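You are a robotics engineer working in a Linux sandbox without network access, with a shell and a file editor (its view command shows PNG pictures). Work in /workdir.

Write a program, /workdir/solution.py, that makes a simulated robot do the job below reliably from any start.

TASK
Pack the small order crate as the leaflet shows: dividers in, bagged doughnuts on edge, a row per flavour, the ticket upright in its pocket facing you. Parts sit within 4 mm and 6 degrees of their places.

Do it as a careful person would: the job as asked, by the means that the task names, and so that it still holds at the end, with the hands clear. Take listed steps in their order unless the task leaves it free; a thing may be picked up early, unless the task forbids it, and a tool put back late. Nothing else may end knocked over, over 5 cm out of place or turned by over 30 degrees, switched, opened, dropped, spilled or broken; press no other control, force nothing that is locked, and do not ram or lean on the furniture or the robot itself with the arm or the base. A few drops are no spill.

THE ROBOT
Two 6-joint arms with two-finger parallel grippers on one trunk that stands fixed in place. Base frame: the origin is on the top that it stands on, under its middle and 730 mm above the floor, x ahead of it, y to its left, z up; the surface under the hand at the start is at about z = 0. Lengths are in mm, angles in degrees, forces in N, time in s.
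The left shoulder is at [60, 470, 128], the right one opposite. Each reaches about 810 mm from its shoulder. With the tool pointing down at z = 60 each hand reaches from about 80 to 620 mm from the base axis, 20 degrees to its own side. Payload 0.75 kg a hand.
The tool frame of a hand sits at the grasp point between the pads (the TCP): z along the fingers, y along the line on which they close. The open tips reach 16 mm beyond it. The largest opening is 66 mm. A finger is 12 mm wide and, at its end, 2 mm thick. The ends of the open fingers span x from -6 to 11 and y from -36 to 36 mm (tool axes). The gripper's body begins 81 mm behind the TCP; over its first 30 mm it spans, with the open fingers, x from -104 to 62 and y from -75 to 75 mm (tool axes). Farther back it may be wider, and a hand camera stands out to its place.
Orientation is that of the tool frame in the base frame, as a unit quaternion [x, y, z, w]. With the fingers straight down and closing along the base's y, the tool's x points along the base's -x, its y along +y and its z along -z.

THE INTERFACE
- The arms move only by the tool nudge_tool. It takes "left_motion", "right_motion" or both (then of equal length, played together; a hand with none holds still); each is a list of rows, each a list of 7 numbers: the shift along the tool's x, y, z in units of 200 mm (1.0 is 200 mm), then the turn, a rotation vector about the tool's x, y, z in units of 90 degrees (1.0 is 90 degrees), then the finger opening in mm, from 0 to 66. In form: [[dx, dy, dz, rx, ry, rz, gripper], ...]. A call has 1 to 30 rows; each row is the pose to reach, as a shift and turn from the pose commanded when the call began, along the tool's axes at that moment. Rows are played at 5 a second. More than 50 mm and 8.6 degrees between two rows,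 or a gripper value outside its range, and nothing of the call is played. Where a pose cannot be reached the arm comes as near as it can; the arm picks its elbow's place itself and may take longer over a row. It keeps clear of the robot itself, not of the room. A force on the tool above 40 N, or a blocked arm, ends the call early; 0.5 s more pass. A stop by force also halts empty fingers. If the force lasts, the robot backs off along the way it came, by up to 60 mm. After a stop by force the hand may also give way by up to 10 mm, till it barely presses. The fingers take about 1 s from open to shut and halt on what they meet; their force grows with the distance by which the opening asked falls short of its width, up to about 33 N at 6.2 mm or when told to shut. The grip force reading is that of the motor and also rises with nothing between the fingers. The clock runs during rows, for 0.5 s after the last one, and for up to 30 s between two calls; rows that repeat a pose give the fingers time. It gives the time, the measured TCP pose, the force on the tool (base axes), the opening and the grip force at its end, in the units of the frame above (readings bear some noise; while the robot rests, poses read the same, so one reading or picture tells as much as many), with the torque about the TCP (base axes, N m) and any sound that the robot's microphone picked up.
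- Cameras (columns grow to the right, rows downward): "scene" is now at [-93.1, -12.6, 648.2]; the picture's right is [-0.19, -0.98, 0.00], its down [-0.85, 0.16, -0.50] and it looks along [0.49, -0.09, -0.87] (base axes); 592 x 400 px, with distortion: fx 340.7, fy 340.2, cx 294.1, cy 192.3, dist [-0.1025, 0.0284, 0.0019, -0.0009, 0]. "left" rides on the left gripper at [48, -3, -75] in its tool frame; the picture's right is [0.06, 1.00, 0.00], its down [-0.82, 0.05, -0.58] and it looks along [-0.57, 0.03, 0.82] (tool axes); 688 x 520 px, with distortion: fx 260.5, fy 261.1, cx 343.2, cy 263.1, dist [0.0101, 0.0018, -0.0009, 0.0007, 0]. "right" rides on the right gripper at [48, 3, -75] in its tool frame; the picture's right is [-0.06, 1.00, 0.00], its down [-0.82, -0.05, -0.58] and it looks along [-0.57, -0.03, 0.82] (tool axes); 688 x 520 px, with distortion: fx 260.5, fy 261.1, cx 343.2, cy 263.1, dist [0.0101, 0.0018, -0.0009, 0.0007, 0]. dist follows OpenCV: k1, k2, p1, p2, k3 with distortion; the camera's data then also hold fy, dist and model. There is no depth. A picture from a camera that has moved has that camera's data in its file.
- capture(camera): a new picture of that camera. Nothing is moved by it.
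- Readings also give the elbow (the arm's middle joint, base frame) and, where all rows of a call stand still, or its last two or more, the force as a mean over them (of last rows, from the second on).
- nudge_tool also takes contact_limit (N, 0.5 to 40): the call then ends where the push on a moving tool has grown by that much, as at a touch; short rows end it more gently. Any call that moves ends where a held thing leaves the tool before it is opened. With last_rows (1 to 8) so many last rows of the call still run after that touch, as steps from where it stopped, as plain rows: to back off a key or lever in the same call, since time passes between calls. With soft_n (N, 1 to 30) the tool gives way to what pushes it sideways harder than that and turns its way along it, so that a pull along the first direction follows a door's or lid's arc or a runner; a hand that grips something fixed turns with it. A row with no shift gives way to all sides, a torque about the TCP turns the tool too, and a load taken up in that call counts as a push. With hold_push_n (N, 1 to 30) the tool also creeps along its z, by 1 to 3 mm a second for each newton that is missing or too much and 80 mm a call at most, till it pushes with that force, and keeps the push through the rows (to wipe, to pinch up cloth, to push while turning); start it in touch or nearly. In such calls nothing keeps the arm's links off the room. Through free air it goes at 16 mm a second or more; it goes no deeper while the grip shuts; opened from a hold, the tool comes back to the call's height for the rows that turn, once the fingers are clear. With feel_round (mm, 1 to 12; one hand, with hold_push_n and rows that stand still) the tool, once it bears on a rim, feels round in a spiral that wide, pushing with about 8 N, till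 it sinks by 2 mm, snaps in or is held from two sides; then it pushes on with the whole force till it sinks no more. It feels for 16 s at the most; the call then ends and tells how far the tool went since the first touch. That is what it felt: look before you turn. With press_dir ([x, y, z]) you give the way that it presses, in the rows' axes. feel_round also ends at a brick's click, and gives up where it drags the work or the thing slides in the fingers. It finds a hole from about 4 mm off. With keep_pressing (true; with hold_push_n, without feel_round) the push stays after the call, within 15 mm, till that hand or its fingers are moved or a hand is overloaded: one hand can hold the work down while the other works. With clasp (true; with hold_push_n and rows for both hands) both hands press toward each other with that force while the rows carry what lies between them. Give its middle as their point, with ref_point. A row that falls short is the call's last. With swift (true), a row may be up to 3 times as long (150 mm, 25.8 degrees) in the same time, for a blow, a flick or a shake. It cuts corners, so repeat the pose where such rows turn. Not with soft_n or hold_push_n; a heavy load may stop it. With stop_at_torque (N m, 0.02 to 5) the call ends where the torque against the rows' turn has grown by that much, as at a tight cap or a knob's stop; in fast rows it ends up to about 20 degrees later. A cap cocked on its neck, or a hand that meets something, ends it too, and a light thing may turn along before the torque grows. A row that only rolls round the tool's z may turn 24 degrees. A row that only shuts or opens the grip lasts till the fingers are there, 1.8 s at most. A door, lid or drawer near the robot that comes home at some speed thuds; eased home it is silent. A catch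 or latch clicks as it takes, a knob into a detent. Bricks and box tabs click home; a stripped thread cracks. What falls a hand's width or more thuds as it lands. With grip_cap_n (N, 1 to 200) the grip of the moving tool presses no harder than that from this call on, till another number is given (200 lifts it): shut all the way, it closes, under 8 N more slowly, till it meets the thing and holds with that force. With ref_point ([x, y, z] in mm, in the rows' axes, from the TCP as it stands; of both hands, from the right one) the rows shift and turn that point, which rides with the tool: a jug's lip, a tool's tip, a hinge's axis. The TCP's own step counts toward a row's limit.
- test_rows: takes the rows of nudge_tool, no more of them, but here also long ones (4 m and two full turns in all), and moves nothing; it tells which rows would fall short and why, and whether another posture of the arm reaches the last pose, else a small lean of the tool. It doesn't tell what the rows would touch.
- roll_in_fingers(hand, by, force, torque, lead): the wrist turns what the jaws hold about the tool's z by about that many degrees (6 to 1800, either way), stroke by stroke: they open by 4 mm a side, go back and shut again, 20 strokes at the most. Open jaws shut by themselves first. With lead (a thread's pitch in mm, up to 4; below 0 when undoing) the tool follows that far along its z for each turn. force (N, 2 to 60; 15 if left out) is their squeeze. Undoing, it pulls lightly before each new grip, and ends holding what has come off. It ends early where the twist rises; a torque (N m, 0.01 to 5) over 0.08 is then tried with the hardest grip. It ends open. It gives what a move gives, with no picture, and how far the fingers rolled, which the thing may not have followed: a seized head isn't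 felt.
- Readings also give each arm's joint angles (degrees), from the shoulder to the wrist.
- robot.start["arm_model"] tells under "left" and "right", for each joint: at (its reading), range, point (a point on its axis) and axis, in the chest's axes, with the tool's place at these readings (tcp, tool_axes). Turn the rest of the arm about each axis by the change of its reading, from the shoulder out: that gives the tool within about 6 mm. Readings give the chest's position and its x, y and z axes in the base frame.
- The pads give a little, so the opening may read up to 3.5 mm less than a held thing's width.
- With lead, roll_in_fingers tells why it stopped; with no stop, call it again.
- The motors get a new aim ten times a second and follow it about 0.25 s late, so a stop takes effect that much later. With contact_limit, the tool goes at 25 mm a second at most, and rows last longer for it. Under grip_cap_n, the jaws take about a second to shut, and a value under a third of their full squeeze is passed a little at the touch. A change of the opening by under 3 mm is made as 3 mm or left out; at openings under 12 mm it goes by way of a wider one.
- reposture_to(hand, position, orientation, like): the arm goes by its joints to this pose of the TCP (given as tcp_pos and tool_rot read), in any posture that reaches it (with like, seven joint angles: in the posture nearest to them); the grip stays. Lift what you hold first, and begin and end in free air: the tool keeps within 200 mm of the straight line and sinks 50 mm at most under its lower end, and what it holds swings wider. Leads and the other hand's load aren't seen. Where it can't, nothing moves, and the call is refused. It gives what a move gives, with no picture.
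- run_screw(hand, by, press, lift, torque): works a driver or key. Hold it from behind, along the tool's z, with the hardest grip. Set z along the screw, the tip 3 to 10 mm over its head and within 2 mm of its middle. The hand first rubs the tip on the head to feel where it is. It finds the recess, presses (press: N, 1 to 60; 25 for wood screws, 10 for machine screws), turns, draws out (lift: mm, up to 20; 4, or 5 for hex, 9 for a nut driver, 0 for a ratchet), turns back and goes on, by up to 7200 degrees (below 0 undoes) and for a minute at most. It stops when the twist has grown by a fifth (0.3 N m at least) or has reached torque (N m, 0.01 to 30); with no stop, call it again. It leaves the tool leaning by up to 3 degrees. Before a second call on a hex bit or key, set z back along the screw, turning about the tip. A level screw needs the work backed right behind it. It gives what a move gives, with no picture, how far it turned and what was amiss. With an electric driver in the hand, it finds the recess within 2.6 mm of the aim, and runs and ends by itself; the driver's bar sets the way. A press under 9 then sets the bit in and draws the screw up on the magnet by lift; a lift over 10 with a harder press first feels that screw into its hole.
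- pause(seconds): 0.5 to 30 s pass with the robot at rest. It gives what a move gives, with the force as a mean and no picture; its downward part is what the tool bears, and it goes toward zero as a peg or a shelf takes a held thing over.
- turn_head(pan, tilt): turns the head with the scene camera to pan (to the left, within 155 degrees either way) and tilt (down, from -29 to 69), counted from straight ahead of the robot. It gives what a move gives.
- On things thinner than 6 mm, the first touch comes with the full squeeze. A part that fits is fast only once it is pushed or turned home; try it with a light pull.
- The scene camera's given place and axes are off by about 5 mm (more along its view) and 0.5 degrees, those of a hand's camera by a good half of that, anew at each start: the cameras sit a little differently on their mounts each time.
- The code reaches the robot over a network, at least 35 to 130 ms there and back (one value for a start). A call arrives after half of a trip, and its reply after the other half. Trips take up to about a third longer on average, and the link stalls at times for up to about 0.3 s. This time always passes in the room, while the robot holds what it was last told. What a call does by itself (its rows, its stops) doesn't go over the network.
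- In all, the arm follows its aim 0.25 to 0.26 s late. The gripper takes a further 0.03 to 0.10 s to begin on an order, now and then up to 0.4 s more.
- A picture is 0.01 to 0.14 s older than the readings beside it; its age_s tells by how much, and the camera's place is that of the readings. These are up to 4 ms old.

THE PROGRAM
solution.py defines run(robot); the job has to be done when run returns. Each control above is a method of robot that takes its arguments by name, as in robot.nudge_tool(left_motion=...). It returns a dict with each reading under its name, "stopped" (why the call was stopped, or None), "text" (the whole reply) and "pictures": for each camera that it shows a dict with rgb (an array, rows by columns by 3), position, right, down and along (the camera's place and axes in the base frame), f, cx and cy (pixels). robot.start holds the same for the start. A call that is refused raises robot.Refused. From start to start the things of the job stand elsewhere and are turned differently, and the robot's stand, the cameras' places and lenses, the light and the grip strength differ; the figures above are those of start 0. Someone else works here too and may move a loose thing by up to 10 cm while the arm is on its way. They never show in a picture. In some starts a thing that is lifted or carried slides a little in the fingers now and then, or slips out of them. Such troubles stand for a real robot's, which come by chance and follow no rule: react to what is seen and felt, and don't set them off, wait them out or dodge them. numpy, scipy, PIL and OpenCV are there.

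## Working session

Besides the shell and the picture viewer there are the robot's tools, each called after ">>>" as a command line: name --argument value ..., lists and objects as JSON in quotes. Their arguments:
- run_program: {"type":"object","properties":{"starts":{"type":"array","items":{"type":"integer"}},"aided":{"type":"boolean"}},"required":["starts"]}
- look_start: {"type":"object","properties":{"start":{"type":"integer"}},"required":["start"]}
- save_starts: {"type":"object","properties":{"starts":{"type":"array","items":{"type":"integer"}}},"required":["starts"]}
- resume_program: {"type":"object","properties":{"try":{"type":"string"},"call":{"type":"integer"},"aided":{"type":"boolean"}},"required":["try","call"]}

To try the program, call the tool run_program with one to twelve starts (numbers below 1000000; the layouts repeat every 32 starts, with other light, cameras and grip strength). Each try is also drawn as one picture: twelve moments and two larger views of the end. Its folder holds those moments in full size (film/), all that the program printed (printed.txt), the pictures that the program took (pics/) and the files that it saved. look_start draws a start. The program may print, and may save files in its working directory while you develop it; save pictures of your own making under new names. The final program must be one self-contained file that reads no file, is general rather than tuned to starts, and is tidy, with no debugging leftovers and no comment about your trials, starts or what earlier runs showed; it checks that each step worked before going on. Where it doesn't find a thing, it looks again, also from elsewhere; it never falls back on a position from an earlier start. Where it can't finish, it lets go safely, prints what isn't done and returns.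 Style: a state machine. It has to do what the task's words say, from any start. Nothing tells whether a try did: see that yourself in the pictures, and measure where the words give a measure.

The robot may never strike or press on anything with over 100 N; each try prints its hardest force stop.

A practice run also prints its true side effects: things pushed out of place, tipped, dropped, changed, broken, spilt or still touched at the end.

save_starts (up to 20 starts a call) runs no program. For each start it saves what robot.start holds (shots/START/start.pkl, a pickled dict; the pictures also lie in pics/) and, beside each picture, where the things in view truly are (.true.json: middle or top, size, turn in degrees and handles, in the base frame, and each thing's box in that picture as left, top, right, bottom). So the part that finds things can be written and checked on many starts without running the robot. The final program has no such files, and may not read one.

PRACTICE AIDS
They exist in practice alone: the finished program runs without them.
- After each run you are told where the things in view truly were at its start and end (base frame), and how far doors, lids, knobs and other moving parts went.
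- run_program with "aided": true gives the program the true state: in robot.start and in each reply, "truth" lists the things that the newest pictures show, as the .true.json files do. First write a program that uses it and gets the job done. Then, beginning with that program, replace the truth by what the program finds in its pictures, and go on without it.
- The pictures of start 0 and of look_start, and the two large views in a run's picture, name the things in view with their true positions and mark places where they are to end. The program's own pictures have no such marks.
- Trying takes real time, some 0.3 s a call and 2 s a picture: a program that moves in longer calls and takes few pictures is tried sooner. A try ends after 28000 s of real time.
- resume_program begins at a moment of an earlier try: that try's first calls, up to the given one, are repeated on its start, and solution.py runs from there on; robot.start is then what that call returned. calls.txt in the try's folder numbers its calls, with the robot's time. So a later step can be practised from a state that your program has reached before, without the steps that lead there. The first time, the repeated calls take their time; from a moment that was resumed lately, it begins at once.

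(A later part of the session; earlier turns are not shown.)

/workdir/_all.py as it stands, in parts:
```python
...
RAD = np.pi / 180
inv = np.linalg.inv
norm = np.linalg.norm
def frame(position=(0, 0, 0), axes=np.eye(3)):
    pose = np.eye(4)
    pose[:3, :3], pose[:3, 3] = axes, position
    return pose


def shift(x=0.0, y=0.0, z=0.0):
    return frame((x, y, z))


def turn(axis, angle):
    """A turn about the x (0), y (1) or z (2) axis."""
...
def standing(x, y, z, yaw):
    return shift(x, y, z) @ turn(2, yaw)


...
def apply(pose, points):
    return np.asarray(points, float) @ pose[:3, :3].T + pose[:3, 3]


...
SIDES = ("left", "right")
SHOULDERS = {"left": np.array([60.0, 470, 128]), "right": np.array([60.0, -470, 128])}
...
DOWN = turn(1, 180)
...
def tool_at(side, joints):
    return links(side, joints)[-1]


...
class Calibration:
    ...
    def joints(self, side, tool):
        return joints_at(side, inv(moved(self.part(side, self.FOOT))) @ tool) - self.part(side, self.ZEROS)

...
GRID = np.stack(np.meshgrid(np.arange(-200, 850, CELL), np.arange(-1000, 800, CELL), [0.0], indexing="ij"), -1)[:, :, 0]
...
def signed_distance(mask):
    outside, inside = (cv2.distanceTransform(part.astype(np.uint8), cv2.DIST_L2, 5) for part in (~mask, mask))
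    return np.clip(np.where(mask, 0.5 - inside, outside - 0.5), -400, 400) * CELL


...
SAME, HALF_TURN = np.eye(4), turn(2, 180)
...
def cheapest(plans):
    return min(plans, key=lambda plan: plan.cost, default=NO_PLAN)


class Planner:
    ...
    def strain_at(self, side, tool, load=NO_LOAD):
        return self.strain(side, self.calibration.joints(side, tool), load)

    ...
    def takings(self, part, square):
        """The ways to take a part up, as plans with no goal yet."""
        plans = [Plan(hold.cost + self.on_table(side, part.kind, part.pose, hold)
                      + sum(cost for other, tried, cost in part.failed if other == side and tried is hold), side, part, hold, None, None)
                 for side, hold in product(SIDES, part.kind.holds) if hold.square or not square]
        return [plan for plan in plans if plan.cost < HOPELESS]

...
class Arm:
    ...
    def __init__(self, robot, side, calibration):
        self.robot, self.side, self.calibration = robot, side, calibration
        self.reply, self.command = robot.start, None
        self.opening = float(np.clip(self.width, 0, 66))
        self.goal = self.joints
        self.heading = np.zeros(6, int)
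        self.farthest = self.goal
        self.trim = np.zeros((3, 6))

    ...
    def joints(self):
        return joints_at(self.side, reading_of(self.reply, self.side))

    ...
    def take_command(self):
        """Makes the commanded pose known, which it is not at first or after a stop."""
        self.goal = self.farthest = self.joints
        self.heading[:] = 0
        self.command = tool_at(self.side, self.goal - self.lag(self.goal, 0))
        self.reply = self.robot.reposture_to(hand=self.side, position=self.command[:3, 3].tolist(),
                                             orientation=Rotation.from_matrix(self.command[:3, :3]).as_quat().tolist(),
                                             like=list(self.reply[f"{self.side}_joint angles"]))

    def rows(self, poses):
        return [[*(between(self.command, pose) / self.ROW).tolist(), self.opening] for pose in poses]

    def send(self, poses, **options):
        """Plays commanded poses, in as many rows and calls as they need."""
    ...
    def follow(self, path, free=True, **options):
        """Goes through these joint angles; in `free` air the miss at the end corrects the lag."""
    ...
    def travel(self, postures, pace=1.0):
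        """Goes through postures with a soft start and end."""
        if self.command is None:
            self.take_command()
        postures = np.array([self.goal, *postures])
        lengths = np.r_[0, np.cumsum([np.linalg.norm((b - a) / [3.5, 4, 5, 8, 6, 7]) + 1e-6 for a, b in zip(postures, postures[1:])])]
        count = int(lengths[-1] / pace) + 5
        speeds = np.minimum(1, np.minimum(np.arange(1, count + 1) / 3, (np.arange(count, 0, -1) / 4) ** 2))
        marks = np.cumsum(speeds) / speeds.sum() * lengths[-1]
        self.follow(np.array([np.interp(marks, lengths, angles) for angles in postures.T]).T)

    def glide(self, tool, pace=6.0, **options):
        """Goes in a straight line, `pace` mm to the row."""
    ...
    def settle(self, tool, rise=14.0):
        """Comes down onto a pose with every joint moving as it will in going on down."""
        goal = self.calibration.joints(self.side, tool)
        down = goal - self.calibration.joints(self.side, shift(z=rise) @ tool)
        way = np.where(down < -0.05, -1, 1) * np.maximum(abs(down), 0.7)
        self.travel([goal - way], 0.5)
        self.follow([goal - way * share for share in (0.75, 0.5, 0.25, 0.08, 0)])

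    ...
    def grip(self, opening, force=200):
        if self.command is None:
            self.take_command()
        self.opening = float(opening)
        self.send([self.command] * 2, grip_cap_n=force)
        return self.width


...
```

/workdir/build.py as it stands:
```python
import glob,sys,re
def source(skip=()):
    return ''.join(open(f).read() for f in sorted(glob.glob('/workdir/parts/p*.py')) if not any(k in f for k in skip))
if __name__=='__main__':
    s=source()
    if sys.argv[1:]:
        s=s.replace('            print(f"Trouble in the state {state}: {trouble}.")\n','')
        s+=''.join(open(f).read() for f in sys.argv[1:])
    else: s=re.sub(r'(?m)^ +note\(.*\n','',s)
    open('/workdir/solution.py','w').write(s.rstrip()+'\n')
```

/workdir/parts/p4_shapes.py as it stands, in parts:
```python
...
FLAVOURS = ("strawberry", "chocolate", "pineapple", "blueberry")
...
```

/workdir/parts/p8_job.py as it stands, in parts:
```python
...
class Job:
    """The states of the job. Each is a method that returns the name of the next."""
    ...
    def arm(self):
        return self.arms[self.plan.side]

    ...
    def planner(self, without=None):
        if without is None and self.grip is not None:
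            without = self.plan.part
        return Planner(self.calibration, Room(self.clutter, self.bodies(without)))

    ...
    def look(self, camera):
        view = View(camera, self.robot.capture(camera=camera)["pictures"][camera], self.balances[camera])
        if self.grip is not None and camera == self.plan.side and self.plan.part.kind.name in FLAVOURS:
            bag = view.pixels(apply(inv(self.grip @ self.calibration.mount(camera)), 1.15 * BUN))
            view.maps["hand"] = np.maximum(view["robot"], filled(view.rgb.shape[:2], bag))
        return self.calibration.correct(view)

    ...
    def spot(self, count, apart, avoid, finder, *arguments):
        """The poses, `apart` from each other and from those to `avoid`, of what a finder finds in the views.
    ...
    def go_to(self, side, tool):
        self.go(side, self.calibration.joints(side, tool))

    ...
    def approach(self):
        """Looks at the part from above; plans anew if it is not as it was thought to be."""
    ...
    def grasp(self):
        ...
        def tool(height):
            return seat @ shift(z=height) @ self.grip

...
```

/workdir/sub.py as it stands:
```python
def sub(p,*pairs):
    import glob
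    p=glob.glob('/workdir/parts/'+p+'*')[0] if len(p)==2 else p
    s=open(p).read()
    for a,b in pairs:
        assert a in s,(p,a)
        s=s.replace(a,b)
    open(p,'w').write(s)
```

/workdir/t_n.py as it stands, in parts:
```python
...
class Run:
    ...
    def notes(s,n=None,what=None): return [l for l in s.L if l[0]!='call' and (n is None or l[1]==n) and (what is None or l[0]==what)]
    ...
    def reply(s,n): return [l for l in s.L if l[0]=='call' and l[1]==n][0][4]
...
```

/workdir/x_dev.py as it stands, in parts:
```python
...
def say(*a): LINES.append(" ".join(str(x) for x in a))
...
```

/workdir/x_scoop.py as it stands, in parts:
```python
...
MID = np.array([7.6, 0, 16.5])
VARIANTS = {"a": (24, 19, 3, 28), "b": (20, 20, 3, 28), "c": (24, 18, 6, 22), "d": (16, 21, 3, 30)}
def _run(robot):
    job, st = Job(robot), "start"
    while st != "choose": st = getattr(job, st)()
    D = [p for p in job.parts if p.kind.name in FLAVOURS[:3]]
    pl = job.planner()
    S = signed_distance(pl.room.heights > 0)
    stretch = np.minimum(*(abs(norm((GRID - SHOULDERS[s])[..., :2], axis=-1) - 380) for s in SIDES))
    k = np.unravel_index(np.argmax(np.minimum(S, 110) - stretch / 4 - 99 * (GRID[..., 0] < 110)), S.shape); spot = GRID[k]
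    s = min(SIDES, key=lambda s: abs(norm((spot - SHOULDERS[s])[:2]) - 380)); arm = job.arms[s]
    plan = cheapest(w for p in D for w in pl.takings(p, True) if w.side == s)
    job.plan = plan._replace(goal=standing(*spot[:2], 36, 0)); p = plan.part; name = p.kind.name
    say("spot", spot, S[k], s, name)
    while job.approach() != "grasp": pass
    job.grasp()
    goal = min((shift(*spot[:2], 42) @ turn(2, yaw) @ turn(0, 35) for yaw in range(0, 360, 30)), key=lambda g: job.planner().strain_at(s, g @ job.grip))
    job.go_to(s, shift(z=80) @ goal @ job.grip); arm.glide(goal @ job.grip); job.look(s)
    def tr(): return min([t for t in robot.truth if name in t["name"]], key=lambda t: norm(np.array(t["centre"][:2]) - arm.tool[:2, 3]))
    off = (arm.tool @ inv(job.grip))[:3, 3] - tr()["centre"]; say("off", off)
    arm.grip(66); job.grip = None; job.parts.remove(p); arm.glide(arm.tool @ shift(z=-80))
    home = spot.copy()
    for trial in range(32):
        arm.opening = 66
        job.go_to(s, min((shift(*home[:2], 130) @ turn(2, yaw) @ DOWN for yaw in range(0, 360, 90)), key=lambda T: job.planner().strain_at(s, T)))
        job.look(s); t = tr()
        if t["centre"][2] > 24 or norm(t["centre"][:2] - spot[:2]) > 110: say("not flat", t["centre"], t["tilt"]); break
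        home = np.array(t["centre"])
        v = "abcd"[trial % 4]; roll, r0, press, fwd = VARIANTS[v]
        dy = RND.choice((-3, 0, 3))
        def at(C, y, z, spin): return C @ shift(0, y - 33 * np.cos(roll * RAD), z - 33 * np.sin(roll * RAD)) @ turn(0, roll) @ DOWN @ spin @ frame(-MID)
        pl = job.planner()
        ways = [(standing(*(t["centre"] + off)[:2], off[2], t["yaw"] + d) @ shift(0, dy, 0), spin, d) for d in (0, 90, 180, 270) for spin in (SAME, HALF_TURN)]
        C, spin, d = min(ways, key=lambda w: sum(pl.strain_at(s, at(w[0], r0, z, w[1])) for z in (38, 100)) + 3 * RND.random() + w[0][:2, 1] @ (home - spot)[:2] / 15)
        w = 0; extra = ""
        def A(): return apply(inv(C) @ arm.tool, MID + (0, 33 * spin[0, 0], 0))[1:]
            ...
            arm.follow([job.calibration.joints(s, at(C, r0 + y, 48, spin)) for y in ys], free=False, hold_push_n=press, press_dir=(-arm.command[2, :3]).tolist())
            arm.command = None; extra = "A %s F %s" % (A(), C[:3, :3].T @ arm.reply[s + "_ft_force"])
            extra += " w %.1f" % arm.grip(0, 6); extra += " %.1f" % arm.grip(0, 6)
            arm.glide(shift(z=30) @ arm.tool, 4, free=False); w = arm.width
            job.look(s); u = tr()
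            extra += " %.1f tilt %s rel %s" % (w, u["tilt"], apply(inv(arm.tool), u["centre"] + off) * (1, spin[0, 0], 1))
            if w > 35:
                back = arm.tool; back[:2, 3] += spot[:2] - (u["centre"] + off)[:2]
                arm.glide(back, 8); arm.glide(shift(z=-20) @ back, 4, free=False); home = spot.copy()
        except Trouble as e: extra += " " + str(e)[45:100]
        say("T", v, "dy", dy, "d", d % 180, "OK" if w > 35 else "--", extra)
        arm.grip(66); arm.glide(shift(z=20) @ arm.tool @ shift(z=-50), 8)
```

```bash
cd /workdir && python - <<'EOF'
from sub import sub
sub('x_scoop.py',('{"a": (24, 19, 3, 28), "b": (20, 20, 3, 28), "c": (24, 18, 6, 22), "d": (16, 21, 3, 30)}','{"a": (16, 15, 3, 34), "b": (20, 15, 3, 34), "c": (12, 15, 3, 34), "d": (16, 15, 3, 44)}'),
('''arm.glide(back, 8); arm.glide(shift(z=-20) @ back, 4, free=False); home = spot.copy()''',
'''K = frame(u["centre"] + off); a = 0
                if w < 46: a = 55 - roll; back = K @ C @ inv(frame(C[:3, 3])) @ turn(0, a) @ inv(K @ C @ inv(frame(C[:3, 3]))) @ arm.tool; back[:2, 3] += spot[:2] - (u["centre"] + off)[:2]
                if job.planner().strain_at(s, back) > 15 and w < 46:
                    back = frame(K[:3, 3]) @ frame(axes=C[:3, :3]) @ turn(0, -roll - 25) @ frame(axes=C[:3, :3].T) @ inv(K) @ arm.tool; back[:2, 3] += spot[:2] - (u["centre"] + off)[:2]
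                job.go_to(s, back); arm.glide(shift(z=46 - K[2, 3]) @ back, 4, free=False); home = spot.copy()'''),
("a = 55 - roll","a = 32 - roll"),
('''        if t["centre"][2] > 24 or norm(t["centre"][:2] - spot[:2]) > 110: say("not flat", t["centre"], t["tilt"]); break
''','''        if t["centre"][2] > 24 and norm(t["centre"][:2] - spot[:2]) < 110:
            for yaw in (t["yaw"], t["yaw"] + 90):
                K = min((standing(*(t["centre"] + off)[:2], off[2], yaw + h) for h in (0, 180)), key=lambda K: K[:2, 1] @ (K[:2, 3] - spot[:2]))
                sp = min((90, -90), key=lambda a: job.planner().strain_at(s, K @ shift(0, 0, 80) @ turn(2, a) @ DOWN))
                arm.opening = 16; job.go_to(s, K @ shift(0, -55, 130) @ turn(2, sp) @ DOWN)
                for y, z in ((-55, 80), (-5, 80), (-5, 130)): arm.glide(K @ shift(0, y, z) @ turn(2, sp) @ DOWN, 5)
                job.look(s); t = tr()
                if t["centre"][2] < 24: break
            arm.opening = 66
        if t["centre"][2] > 24 or norm(t["centre"][:2] - spot[:2]) > 130: say("not flat", t["centre"], t["tilt"]); break
'''),("(GRID[..., 0] < 110)","(GRID[..., 0] < 150)"))
sub('p7',('''        self.reply = self.robot.reposture_to(hand=self.side, position=self.command[:3, 3].tolist(),
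                                             orientation=Rotation.from_matrix(self.command[:3, :3]).as_quat().tolist(),
                                             like=list(self.reply[f"{self.side}_joint angles"]))
''','''        try:
            self.reply = self.robot.reposture_to(hand=self.side, position=self.command[:3, 3].tolist(),
                                                 orientation=Rotation.from_matrix(self.command[:3, :3]).as_quat().tolist(),
                                                 like=list(self.reply[f"{self.side}_joint angles"]))
            self.guessing = False
        except self.robot.Refused:
            self.command, self.guessing = tool_at(self.side, self.goal), True
'''),('''        self.reply, self.command = robot.start, None
''','''        self.reply, self.command, self.guessing = robot.start, None, False
'''),('''        """Goes through postures with a soft start and end."""
        if self.command is None:
''','''        """Goes through postures with a soft start and end."""
        if self.command is None or self.guessing:
'''),('''        """Makes the commanded pose known, which it is not at first or after a stop."""
''','''        """Makes the commanded pose known, which it is not at first or after a stop; close to the robot it is guessed."""
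'''))
EOF
python build.py x_dev.py x_scoop.py
```

```text
(no output)
```

>>> run_program --starts '[2,16]' --aided true

```text
start 2: the program ran to its end; ended at 164 s after 59 calls; force stops 0; side effects: oc strawberry is still touched; picture: runs/032_start2/film.png
truly, at the start (base frame, mm): small order crate middle [332.0, -70.0, 37.0], turned -90.0 degrees; sealed strawberry doughnut middle [271.0, 135.0, 40.0], turned -90.0 degrees; sealed strawberry doughnut middle [449.0, 333.0, 36.0], turned -73.0 degrees; sealed strawberry doughnut middle [158.0, -27.0, 36.0], turned 91.0 degrees; sealed chocolate doughnut middle [217.0, 349.0, 36.0], turned -54.0 degrees; sealed chocolate doughnut middle [143.0, 179.0, 36.0], turned -136.0 degrees; sealed chocolate doughnut middle [195.0, -384.0, 36.0], turned -150.0 degrees; sealed pineapple doughnut middle [563.0, 194.0, 36.0], turned 13.0 degrees; sealed pineapple doughnut middle [139.0, -264.0, 36.0], turned 44.0 degrees; sealed pineapple doughnut middle [466.0, -257.0, 36.0], turned -78.0 degrees; crate divider middle [302.0, -476.0, 46.0], turned -91.0 degrees; crate divider middle [301.0, -516.0, 46.0], turned -91.0 degrees; order ticket middle [302.0, 357.0, 39.0], turned -79.0 degrees; sealed blueberry doughnut middle [328.0, 135.0, 40.0], turned -90.0 degrees; sealed blueberry doughnut middle [385.0, -359.0, 40.0], turned -90.0 degrees; ribbed steel tray middle [328.0, 177.0, 8.0], turned -90.0 degrees
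truly, at the end (base frame, mm): small order crate middle [332.0, -70.0, 37.0], turned -90.0 degrees; sealed strawberry doughnut middle [271.0, 135.0, 40.0], turned -90.0 degrees; sealed strawberry doughnut middle [449.0, 333.0, 36.0], turned -73.0 degrees; sealed strawberry doughnut middle [509.0, -442.0, 38.0], turned 2.0 degrees; sealed chocolate doughnut middle [217.0, 349.0, 36.0], turned -54.0 degrees; sealed chocolate doughnut middle [143.0, 179.0, 36.0], turned -136.0 degrees; sealed chocolate doughnut middle [195.0, -384.0, 36.0], turned -150.0 degrees; sealed pineapple doughnut middle [563.0, 194.0, 36.0], turned 13.0 degrees; sealed pineapple doughnut middle [139.0, -264.0, 36.0], turned 44.0 degrees; sealed pineapple doughnut middle [466.0, -257.0, 36.0], turned -78.0 degrees; crate divider middle [302.0, -476.0, 46.0], turned -91.0 degrees; crate divider middle [301.0, -516.0, 46.0], turned -91.0 degrees; order ticket middle [302.0, 357.0, 39.0], turned -79.0 degrees; sealed blueberry doughnut middle [385.0, -359.0, 40.0], turned -90.0 degrees; divider holder middle [302.0, -496.0, 13.0], turned -91.0 degrees; ribbed steel tray middle [328.0, -317.0, 8.0], turned -90.0 degrees
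, in glide
    self.follow([self.calibration.joints(self.side, start @ moved(change * share)) for share in shares], **options)
    ~~~~~~~~~~~^^^^^^^^^^^^^^^^^^^^^^^^^^^^^^^^^^^^^^^^^^^^^^^^^^^^^^^^^^^^^^^^^^^^^^^^^^^^^^^^^^^^^^^^^^^^^^^^^^^^
  File "solution.py", line 1116, in follow
    raise Trouble(f"the {self.side} arm cannot reach there")
<run_path>.Trouble: the right arm cannot reach there

448.3/1 365.5/1 122.0/0 134.9/0 167.3/0 280.2/46 310.5/46 347.6/46 172.9/46 172.4/12 131.6/12 446.7/11
cpu 31

start 16: the program ran to its end; ended at 1034 s after 473 calls; force stops 0; side effects: jf cup tipped; jf piston tipped; jf spring tipped; jf spring was pushed out of place; jf piston was pushed out of place; jf cup was pushed out of place; picture: runs/032_start16/film.png
truly, at the start (base frame, mm): small order crate middle [336.0, -32.0, 37.0], turned -88.0 degrees; sealed strawberry doughnut middle [492.0, 238.0, 36.0], turned -97.0 degrees; sealed strawberry doughnut middle [143.0, 17.0, 36.0], turned 69.0 degrees; sealed strawberry doughnut middle [141.0, -164.0, 36.0], turned 161.0 degrees; sealed chocolate doughnut middle [475.0, 340.0, 36.0], turned -56.0 degrees; sealed chocolate doughnut middle [385.0, 185.0, 40.0], turned -90.0 degrees; sealed chocolate doughnut middle [222.0, -465.0, 36.0], turned 105.0 degrees; sealed pineapple doughnut middle [175.0, 244.0, 36.0], turned 126.0 degrees; sealed pineapple doughnut middle [177.0, -86.0, 36.0], turned 3.0 degrees; sealed pineapple doughnut middle [157.0, -254.0, 36.0], turned 7.0 degrees; crate divider middle [425.0, -417.0, 46.0], turned -88.0 degrees; crate divider middle [427.0, -457.0, 46.0], turned -88.0 degrees; order ticket middle [309.0, 406.0, 39.0], turned -102.0 degrees; sealed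 blueberry doughnut middle [385.0, -309.0, 40.0], turned -90.0 degrees; sealed blueberry doughnut middle [328.0, 185.0, 40.0], turned -90.0 degrees; divider holder middle [426.0, -437.0, 13.0], turned -88.0 degrees
truly, at the end (base frame, mm): small order crate middle [336.0, -32.0, 37.0], turned -88.0 degrees; sealed strawberry doughnut middle [427.0, 475.0, 36.0], turned -132.0 degrees; sealed strawberry doughnut middle [143.0, 17.0, 36.0], turned 69.0 degrees; sealed strawberry doughnut middle [141.0, -164.0, 36.0], turned 161.0 degrees; sealed chocolate doughnut middle [475.0, 340.0, 36.0], turned -56.0 degrees; sealed chocolate doughnut middle [385.0, 185.0, 40.0], turned -90.0 degrees; sealed chocolate doughnut middle [222.0, -465.0, 36.0], turned 105.0 degrees; sealed pineapple doughnut middle [175.0, 244.0, 36.0], turned 126.0 degrees; sealed pineapple doughnut middle [177.0, -86.0, 36.0], turned 3.0 degrees; sealed pineapple doughnut middle [157.0, -254.0, 36.0], turned 7.0 degrees; crate divider middle [425.0, -417.0, 46.0], turned -88.0 degrees; crate divider middle [427.0, -457.0, 46.0], turned -88.0 degrees; return spring middle [393.0, 583.0, 9.0], turned 8.0 degrees; piston holder middle [331.0, 564.0, 21.0], turned 170.0 degrees; piston middle [306.0, 516.0, 12.0], turned 154.0 degrees; ticket holder middle [309.0, 406.0, 12.0], turned -102.0 degrees
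436.6/0 355.3/0 133.5/23 189.7/23 246.2/23 244.9/2 223.4/2 215.2/2 106.1/89 161.1/89 217.1/89 453.3/14
cpu 43
```

```bash
cd /workdir && cat > t_sc.sh <<'EOF'
for d in $(ls -d runs/* | tail -${1:-2}); do echo $d; grep -E "^(spot|off|not flat|Trace)" $d/notes.txt | cut -c1-200; grep "^T " $d/notes.txt | sort | sed 's/n row.*left the tool.*/lost/' | cut -c1-130; done
EOF
bash t_sc.sh
```

```text
runs/032_start16
spot [430. 455.   0.] 81.39149 left strawberry
off [-4.7  3.3 -1.8]
not flat [427.0, 475.0, 36.0] 90
T a dy -3 d 90 -- A [45.6 37.9] F [-4.2 -3.3  4.6] w 59.9 59.6  row 4 (left hand): the held thing left the tool; the c
T a dy -3 d 90 -- A [47.  38.5] F [-4.2 -3.9  4.3] w 60.8 60.5  row 3 (left hand): the held thing left the tool; the c
T a dy 0 d 0 -- A [48.2 27.6] F [-0.2 -2.2  0.2] w 65.2 65.2  row 4 (left hand): the held thing left the tool; the c
T a dy 0 d 0 -- A [49.8 35.6] F [ 0.8 -3.9  4.2] w 65.2 65.0  row 4 (left hand): the held thing left the tool; the c
T a dy 0 d 90 -- A [47.1 36. ] F [ 1.7 -1.4  6.5] w 65.2 65.0  row 4 (left hand): the held thing left the tool; the c
T a dy 0 d 90 -- A [47.4 36. ] F [ 1.7 -0.8  5. ] w 65.0 64.7  row 4 (left hand): the held thing left the tool; the c
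T a dy 3 d 0 OK A [48.4 23.6] F [ 0.4 -3.1  0.9] w 56.3 56.3 54.3 tilt 45 rel [ 9.5 -2.6 -0.8]
T a dy 3 d 90 -- A [49.6 36.1] F [-1.8 -1.2  3.8] w 65.0 65.0  row 4 (left hand): the held thing left the tool; the c
T b dy -3 d 0 -- A [47.9 30.4] F [ 0.4 -2.   0.6] w 65.2 65.2  row 4 (left hand): the held thing left the tool; the c
T b dy -3 d 90 -- A [48.7 24.1] F [-2.2 -1.8  0.8] w 54.0 54.0  row 7 (left hand): the held thing left the tool; the c
T b dy 0 d 0 OK A [47.4 27.8] F [ 0.4 -2.7  0.9] w 56.8 56.8 56.8 tilt 54 rel [ 7.8 -2.9  1.6]
T b dy 0 d 0 OK A [48.1 26.1] F [ 0.1 -2.9  0.4] w 56.6 56.3 55.7 tilt 52 rel [ 8.2 -2.6 -0.1]
T b dy 0 d 90 -- A [48.4 36.2] F [-4.4 -1.   5.2] w 65.0 65.0  row 4 (left hand): the held thing left the tool; the c
T b dy 3 d 0 -- A [50.6 36.9] F [-0.3 -3.8  3.9] w 65.0 64.7  row 4 (left hand): the held thing left the tool; the c
T b dy 3 d 0 OK A [48.7 24.4] F [ 0.6 -3.8  0.1] w 56.0 55.7 54.0 tilt 49 rel [ 8.  -2.9 -2.1]
T b dy 3 d 90 -- A [46.9 36. ] F [-2.3 -2.   4.3] w 65.5 65.2  row 4 (left hand): the held thing left the tool; the c
T c dy -3 d 0 -- A [47.7 28.3] F [-0.5 -3.5 -0.2] w 65.0 65.0  row 4 (left hand): the held thing left the tool; the c
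T c dy -3 d 0 OK A [52.1 19.3] F [ 0.8 -1.7  2.5] w 52.6 52.4 52.6 tilt 139 rel [ 8.   0.7 -6.5]
T c dy -3 d 90 -- A [48.  35.3] F [ 0.9 -0.4  5.5] w 65.5 65.5  row 4 (left hand): the held thing left the tool; the c
T c dy 0 d 90 -- A [47.4 34.4] F [-3.4 -2.2  4.2] w 65.2 65.0  row 4 (left hand): the held thing left the tool; the c
T c dy 0 d 90 -- A [47.9 34.6] F [-2.5 -1.6  4.8] w 65.0 64.7  row 4 (left hand): the held thing left the tool; the c
T c dy 3 d 0 -- A [47.8 24.5] F [ 1.4 -2.9  1.9] w 65.5 65.2  row 5 (left hand): the held thing left the tool; the c
T c dy 3 d 90 -- A [48.4 34.9] F [-1.6 -1.7  4.9] w 65.0 64.7  row 4 (left hand): the held thing left the tool; the c
T c dy 3 d 90 -- A [48.9 21.1] F [-1.6 -1.   1. ] w 54.3 54.0  row 6 (left hand): the held thing left the tool; the c
T d dy -3 d 0 -- A [57.8 26.8] F [ 0.5 -2.1  1. ] w 63.3 63.3  row 4 (left hand): the held thing left the tool; the c
T d dy 0 d 90 -- A [57.9 34.8] F [-3.7 -2.5  5.5] w 65.5 65.2  row 4 (left hand): the held thing left the tool; the c
T d dy 3 d 0 OK A [57.5 22.1] F [ 2.2 -2.9  1. ] w 55.4 55.2 54.3 tilt 46 rel [ 8.4 -3.2 -4.8]
T d dy 3 d 0 OK A [58.2 23. ] F [ 1.4 -2.2  1.1] w 55.7 55.7 54.0 tilt 45 rel [11.3 -3.5 -2.7]
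T d dy 3 d 90 -- A [57.8 35.5] F [-3.7 -2.8  4.6] w 65.2 65.0  row 4 (left hand): the held thing left the tool; the c
T d dy 3 d 90 -- A [58.1 36. ] F [ 0.4 -2.   5.1] w 65.5 65.5  row 4 (left hand): the held thing left the tool; the c
T d dy 3 d 90 -- A [58.6 35.4] F [-4.3 -1.7  4.5] w 65.0 65.0  row 4 (left hand): the held thing left the tool; the c
runs/032_start2
spot [ 530. -450.    0.] 110.375984 right strawberry
off [-1.5 -3.1  2. ]
T a dy 3 d 90 OK A [47.2 16.8] F [ 0.4 -1.9 -0.6] w 40.2 40.2 40.2 tilt 90 rel [  7.5  -2.5 -15.4]
```

```bash
cd /workdir && cat > x_scoop.py <<'EOF'
RND = np.random.default_rng(int(time.time()))
MID = np.array([7.6, 0, 16.5])
VARIANTS = {"a": (24, 16, 4, 30), "b": (29, 16, 4, 28), "c": (24, 16, 4, 40), "d": (20, 16, 4, 30)}
def _run(robot):
    job, st = Job(robot), "start"
    while st != "choose": st = getattr(job, st)()
    D = [p for p in job.parts if p.kind.name in FLAVOURS[:3]]
    pl = job.planner()
    S = signed_distance(pl.room.heights > 0)
    stretch = np.minimum(*(abs(norm((GRID - SHOULDERS[s])[..., :2], axis=-1) - 380) for s in SIDES))
    k = np.unravel_index(np.argmax(np.minimum(S, 110) - stretch / 4 - 99 * ((GRID[..., 0] < 150) | (GRID[..., 1] > 280))), S.shape); spot = GRID[k]
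    s = min(SIDES, key=lambda s: abs(norm((spot - SHOULDERS[s])[:2]) - 380)); arm = job.arms[s]
    plan = cheapest(w for p in D for w in pl.takings(p, True) if w.side == s)
    job.plan = plan._replace(goal=standing(*spot[:2], 36, 0)); p = plan.part; name = p.kind.name
    say("spot", spot, S[k], s, name)
    while job.approach() != "grasp": pass
    job.grasp()
    way = spot - SHOULDERS[s]; yaw0 = np.arctan2(way[1], way[0]) / RAD
    goal = min((shift(*spot[:2], 42) @ turn(2, yaw0 + yaw) @ turn(0, a) for yaw in (20, 200) for a in (30, -30)), key=lambda g: job.planner().strain_at(s, g @ job.grip))
    job.go_to(s, shift(z=80) @ goal @ job.grip); arm.glide(goal @ job.grip); job.look(s)
    def tr(): return min([t for t in robot.truth if name in t["name"]], key=lambda t: norm(np.array(t["centre"][:2]) - arm.tool[:2, 3]))
    off = (arm.tool @ inv(job.grip))[:3, 3] - tr()["centre"]; say("off", off)
    arm.grip(66); job.grip = None; job.parts.remove(p); arm.glide(arm.tool @ shift(z=-80))
    home = spot.copy()
    for trial in range(32):
        arm.opening = 66
        job.go_to(s, shift(*home[:2], 130) @ turn(2, yaw0) @ DOWN)
        job.look(s); t = tr()
        if t["centre"][2] > 24 and t["tilt"] < 5:
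            K = min((standing(*(t["centre"] + off)[:2], off[2], t["yaw"] + h) for h in (0, 180)), key=lambda K: K[:2, 1] @ (K[:2, 3] - spot[:2]))
            sp = min((0, 180), key=lambda a: job.planner().strain_at(s, K @ shift(0, 0, 80) @ turn(2, a) @ DOWN))
            job.go_to(s, K @ shift(0, 0, 130) @ turn(2, sp) @ DOWN)
            for y, z in ((0, 78), (28, 78), (28, 130)): arm.glide(K @ shift(0, y, z) @ turn(2, sp) @ DOWN, 5)
            job.look(s); t = tr()
        if t["centre"][2] > 24 or norm(t["centre"][:2] - spot[:2]) > 130: say("not flat", t["centre"], t["tilt"]); break
        home = np.array(t["centre"])
        v = "abcd"[trial % 4]; roll, r0, press, fwd = VARIANTS[v]
        dy = RND.choice((-3, 0, 3))
        def at(C, y, z, spin): return C @ shift(0, y - 33 * np.cos(roll * RAD), z - 33 * np.sin(roll * RAD)) @ turn(0, roll) @ DOWN @ spin @ frame(-MID)
        pl = job.planner()
        ways = [(standing(*(t["centre"] + off)[:2], off[2], t["yaw"] + d) @ shift(0, dy, 0), spin, d) for d in (0, 180) for spin in (SAME, HALF_TURN)]
        C, spin, d = min(ways, key=lambda w: sum(pl.strain_at(s, at(w[0], r0 + y, z, w[1])) for y, z in ((0, 38), (0, 100), (fwd, 28))) + RND.random() + w[0][:2, 1] @ (home - spot)[:2] / 15)
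        w = 0; extra = ""
        def A(): return apply(inv(C) @ arm.tool, MID + (0, 33 * spin[0, 0], 0))[1:]
        try:
            job.go_to(s, at(C, r0, 100, spin))
            arm.settle(at(C, r0, 48, spin))
            ys = np.r_[[0] * 5, np.linspace(0, fwd, 14), [fwd] * 11]
            arm.follow([job.calibration.joints(s, at(C, r0 + y, 48, spin)) for y in ys], free=False, hold_push_n=press, press_dir=(-arm.command[2, :3]).tolist())
            arm.command = None; extra = "A %s F %.0f" % (A(), arm.reply[s + "_ft_force"][2])
            extra += " w %.1f" % arm.grip(0, 6)
            for _ in range(2):
                if arm.width > 59:
                    arm.glide(shift(z=4) @ arm.tool, 1, free=False); extra += " up %.1f" % arm.grip(0, 6)
            arm.glide(shift(z=30) @ arm.tool, 3, free=False); w = arm.width
            job.look(s); u = tr()
            extra += " %.1f tilt %s rel %s" % (w, u["tilt"], apply(inv(arm.tool), u["centre"] + off) * (1, spin[0, 0], 1))
            if w > 35:
                back = arm.tool; back[:2, 3] += spot[:2] - (u["centre"] + off)[:2]
                arm.glide(back, 8); arm.glide(shift(z=-20) @ back, 4, free=False); home = spot.copy()
        except Trouble as e: extra += " lost" if "left the" in str(e) else " " + str(e)[25:80]
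        say("T", v, "dy", dy, "d", d, "OK" if w > 35 else "--", extra)
        arm.grip(66); arm.glide(shift(z=20) @ arm.tool @ shift(z=-50), 8)
EOF
python build.py x_dev.py x_scoop.py
```

```text
(no output)
```

>>> run_program --starts '[2,16]' --aided true

```text
start 2: the program ran to its end; ended at 179 s after 64 calls; force stops 0; side effects: none; picture: runs/033_start2/film.png
truly, at the start (base frame, mm): small order crate middle [332.0, -70.0, 37.0], turned -90.0 degrees; sealed strawberry doughnut middle [271.0, 135.0, 40.0], turned -90.0 degrees; sealed strawberry doughnut middle [449.0, 333.0, 36.0], turned -73.0 degrees; sealed strawberry doughnut middle [158.0, -27.0, 36.0], turned 91.0 degrees; sealed chocolate doughnut middle [217.0, 349.0, 36.0], turned -54.0 degrees; sealed chocolate doughnut middle [143.0, 179.0, 36.0], turned -136.0 degrees; sealed chocolate doughnut middle [195.0, -384.0, 36.0], turned -150.0 degrees; sealed pineapple doughnut middle [563.0, 194.0, 36.0], turned 13.0 degrees; sealed pineapple doughnut middle [139.0, -264.0, 36.0], turned 44.0 degrees; sealed pineapple doughnut middle [466.0, -257.0, 36.0], turned -78.0 degrees; crate divider middle [302.0, -476.0, 46.0], turned -91.0 degrees; crate divider middle [301.0, -516.0, 46.0], turned -91.0 degrees; order ticket middle [302.0, 357.0, 39.0], turned -79.0 degrees; sealed blueberry doughnut middle [328.0, 135.0, 40.0], turned -90.0 degrees; sealed blueberry doughnut middle [385.0, -359.0, 40.0], turned -90.0 degrees; ribbed steel tray middle [328.0, 177.0, 8.0], turned -90.0 degrees
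truly, at the end (base frame, mm): small order crate middle [332.0, -70.0, 37.0], turned -90.0 degrees; sealed strawberry doughnut middle [271.0, 135.0, 40.0], turned -90.0 degrees; sealed strawberry doughnut middle [449.0, 333.0, 36.0], turned -73.0 degrees; sealed strawberry doughnut middle [531.0, -439.0, 36.0], turned 17.0 degrees; sealed chocolate doughnut middle [217.0, 349.0, 36.0], turned -54.0 degrees; sealed chocolate doughnut middle [143.0, 179.0, 36.0], turned -136.0 degrees; sealed chocolate doughnut middle [195.0, -384.0, 36.0], turned -150.0 degrees; sealed pineapple doughnut middle [563.0, 194.0, 36.0], turned 13.0 degrees; sealed pineapple doughnut middle [139.0, -264.0, 36.0], turned 44.0 degrees; sealed pineapple doughnut middle [466.0, -257.0, 36.0], turned -78.0 degrees; crate divider middle [302.0, -476.0, 46.0], turned -91.0 degrees; crate divider middle [301.0, -516.0, 46.0], turned -91.0 degrees; order ticket middle [302.0, 357.0, 39.0], turned -79.0 degrees; sealed blueberry doughnut middle [385.0, -359.0, 40.0], turned -90.0 degrees; ribbed steel tray middle [328.0, -317.0, 8.0], turned -90.0 degrees; divider holder middle [302.0, -496.0, 13.0], turned -91.0 degrees
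448.3/1 365.5/1 122.0/0 134.9/0 167.3/0 280.2/46 310.5/46 347.6/46 172.9/46 172.4/12 131.6/12 446.7/11
cpu 30

start 16: the program ran to its end; ended at 109 s after 39 calls; force stops 0; side effects: none; picture: runs/033_start16/film.png
truly, at the start (base frame, mm): small order crate middle [336.0, -32.0, 37.0], turned -88.0 degrees; sealed strawberry doughnut middle [492.0, 238.0, 36.0], turned -97.0 degrees; sealed strawberry doughnut middle [143.0, 17.0, 36.0], turned 69.0 degrees; sealed strawberry doughnut middle [141.0, -164.0, 36.0], turned 161.0 degrees; sealed chocolate doughnut middle [475.0, 340.0, 36.0], turned -56.0 degrees; sealed chocolate doughnut middle [385.0, 185.0, 40.0], turned -90.0 degrees; sealed chocolate doughnut middle [222.0, -465.0, 36.0], turned 105.0 degrees; sealed pineapple doughnut middle [175.0, 244.0, 36.0], turned 126.0 degrees; sealed pineapple doughnut middle [177.0, -86.0, 36.0], turned 3.0 degrees; sealed pineapple doughnut middle [157.0, -254.0, 36.0], turned 7.0 degrees; crate divider middle [425.0, -417.0, 46.0], turned -88.0 degrees; crate divider middle [427.0, -457.0, 46.0], turned -88.0 degrees; order ticket middle [309.0, 406.0, 39.0], turned -102.0 degrees; sealed blueberry doughnut middle [385.0, -309.0, 40.0], turned -90.0 degrees; sealed blueberry doughnut middle [328.0, 185.0, 40.0], turned -90.0 degrees; divider holder middle [426.0, -437.0, 13.0], turned -88.0 degrees
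truly, at the end (base frame, mm): small order crate middle [336.0, -34.0, 37.0], turned -88.0 degrees; sealed strawberry doughnut middle [301.0, 114.0, 36.0], turned -176.0 degrees; sealed strawberry doughnut middle [143.0, 17.0, 36.0], turned 69.0 degrees; sealed strawberry doughnut middle [141.0, -164.0, 36.0], turned 161.0 degrees; sealed chocolate doughnut middle [475.0, 340.0, 36.0], turned -56.0 degrees; sealed chocolate doughnut middle [389.0, 187.0, 40.0], turned -78.0 degrees; sealed chocolate doughnut middle [222.0, -465.0, 36.0], turned 105.0 degrees; sealed pineapple doughnut middle [175.0, 244.0, 36.0], turned 126.0 degrees; sealed pineapple doughnut middle [177.0, -86.0, 36.0], turned 3.0 degrees; sealed pineapple doughnut middle [157.0, -254.0, 36.0], turned 7.0 degrees; crate divider middle [425.0, -417.0, 46.0], turned -88.0 degrees; crate divider middle [427.0, -457.0, 46.0], turned -88.0 degrees; sealed blueberry doughnut middle [327.0, 188.0, 40.0], turned -90.0 degrees; ribbed steel tray middle [328.0, 227.0, 8.0], turned -90.0 degrees; ticket holder middle [309.0, 406.0, 12.0], turned -102.0 degrees; divider holder middle [426.0, -437.0, 13.0], turned -88.0 degrees
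^^^^^^^^^^^^^^
  File "solution.py", line 1126, in follow
    self.send(poses, **options)
    ~~~~~~~~~^^^^^^^^^^^^^^^^^^
  File "solution.py", line 1109, in send
    raise Stopped(f"the {self.side} arm was stopped ({'; '.join(reasons)})")
<run_path>.Stopped: the left arm was stopped (stopped: stopped in row 13 (left hand): the held thing left the tool; the commanded pose is now the measured one)

434.7/0 353.4/0 73.0/90 71.3/90 106.4/90 250.3/10 228.2/10 219.1/10 106.7/89 161.5/89 217.3/89 455.2/14
cpu 30
```

```bash
cd /workdir && bash t_sc.sh
```

```text
runs/033_start16
spot [150. 130.   0.] 73.40699 left strawberry
runs/033_start2
spot [ 530. -450.    0.] 110.375984 right strawberry
off [-1.6 -3.   2.3]
not flat [531.0, -439.0, 36.0] 0
T a dy -3 d 0 -- A [44.5 24.5] F 12 w 54.2 lost
```

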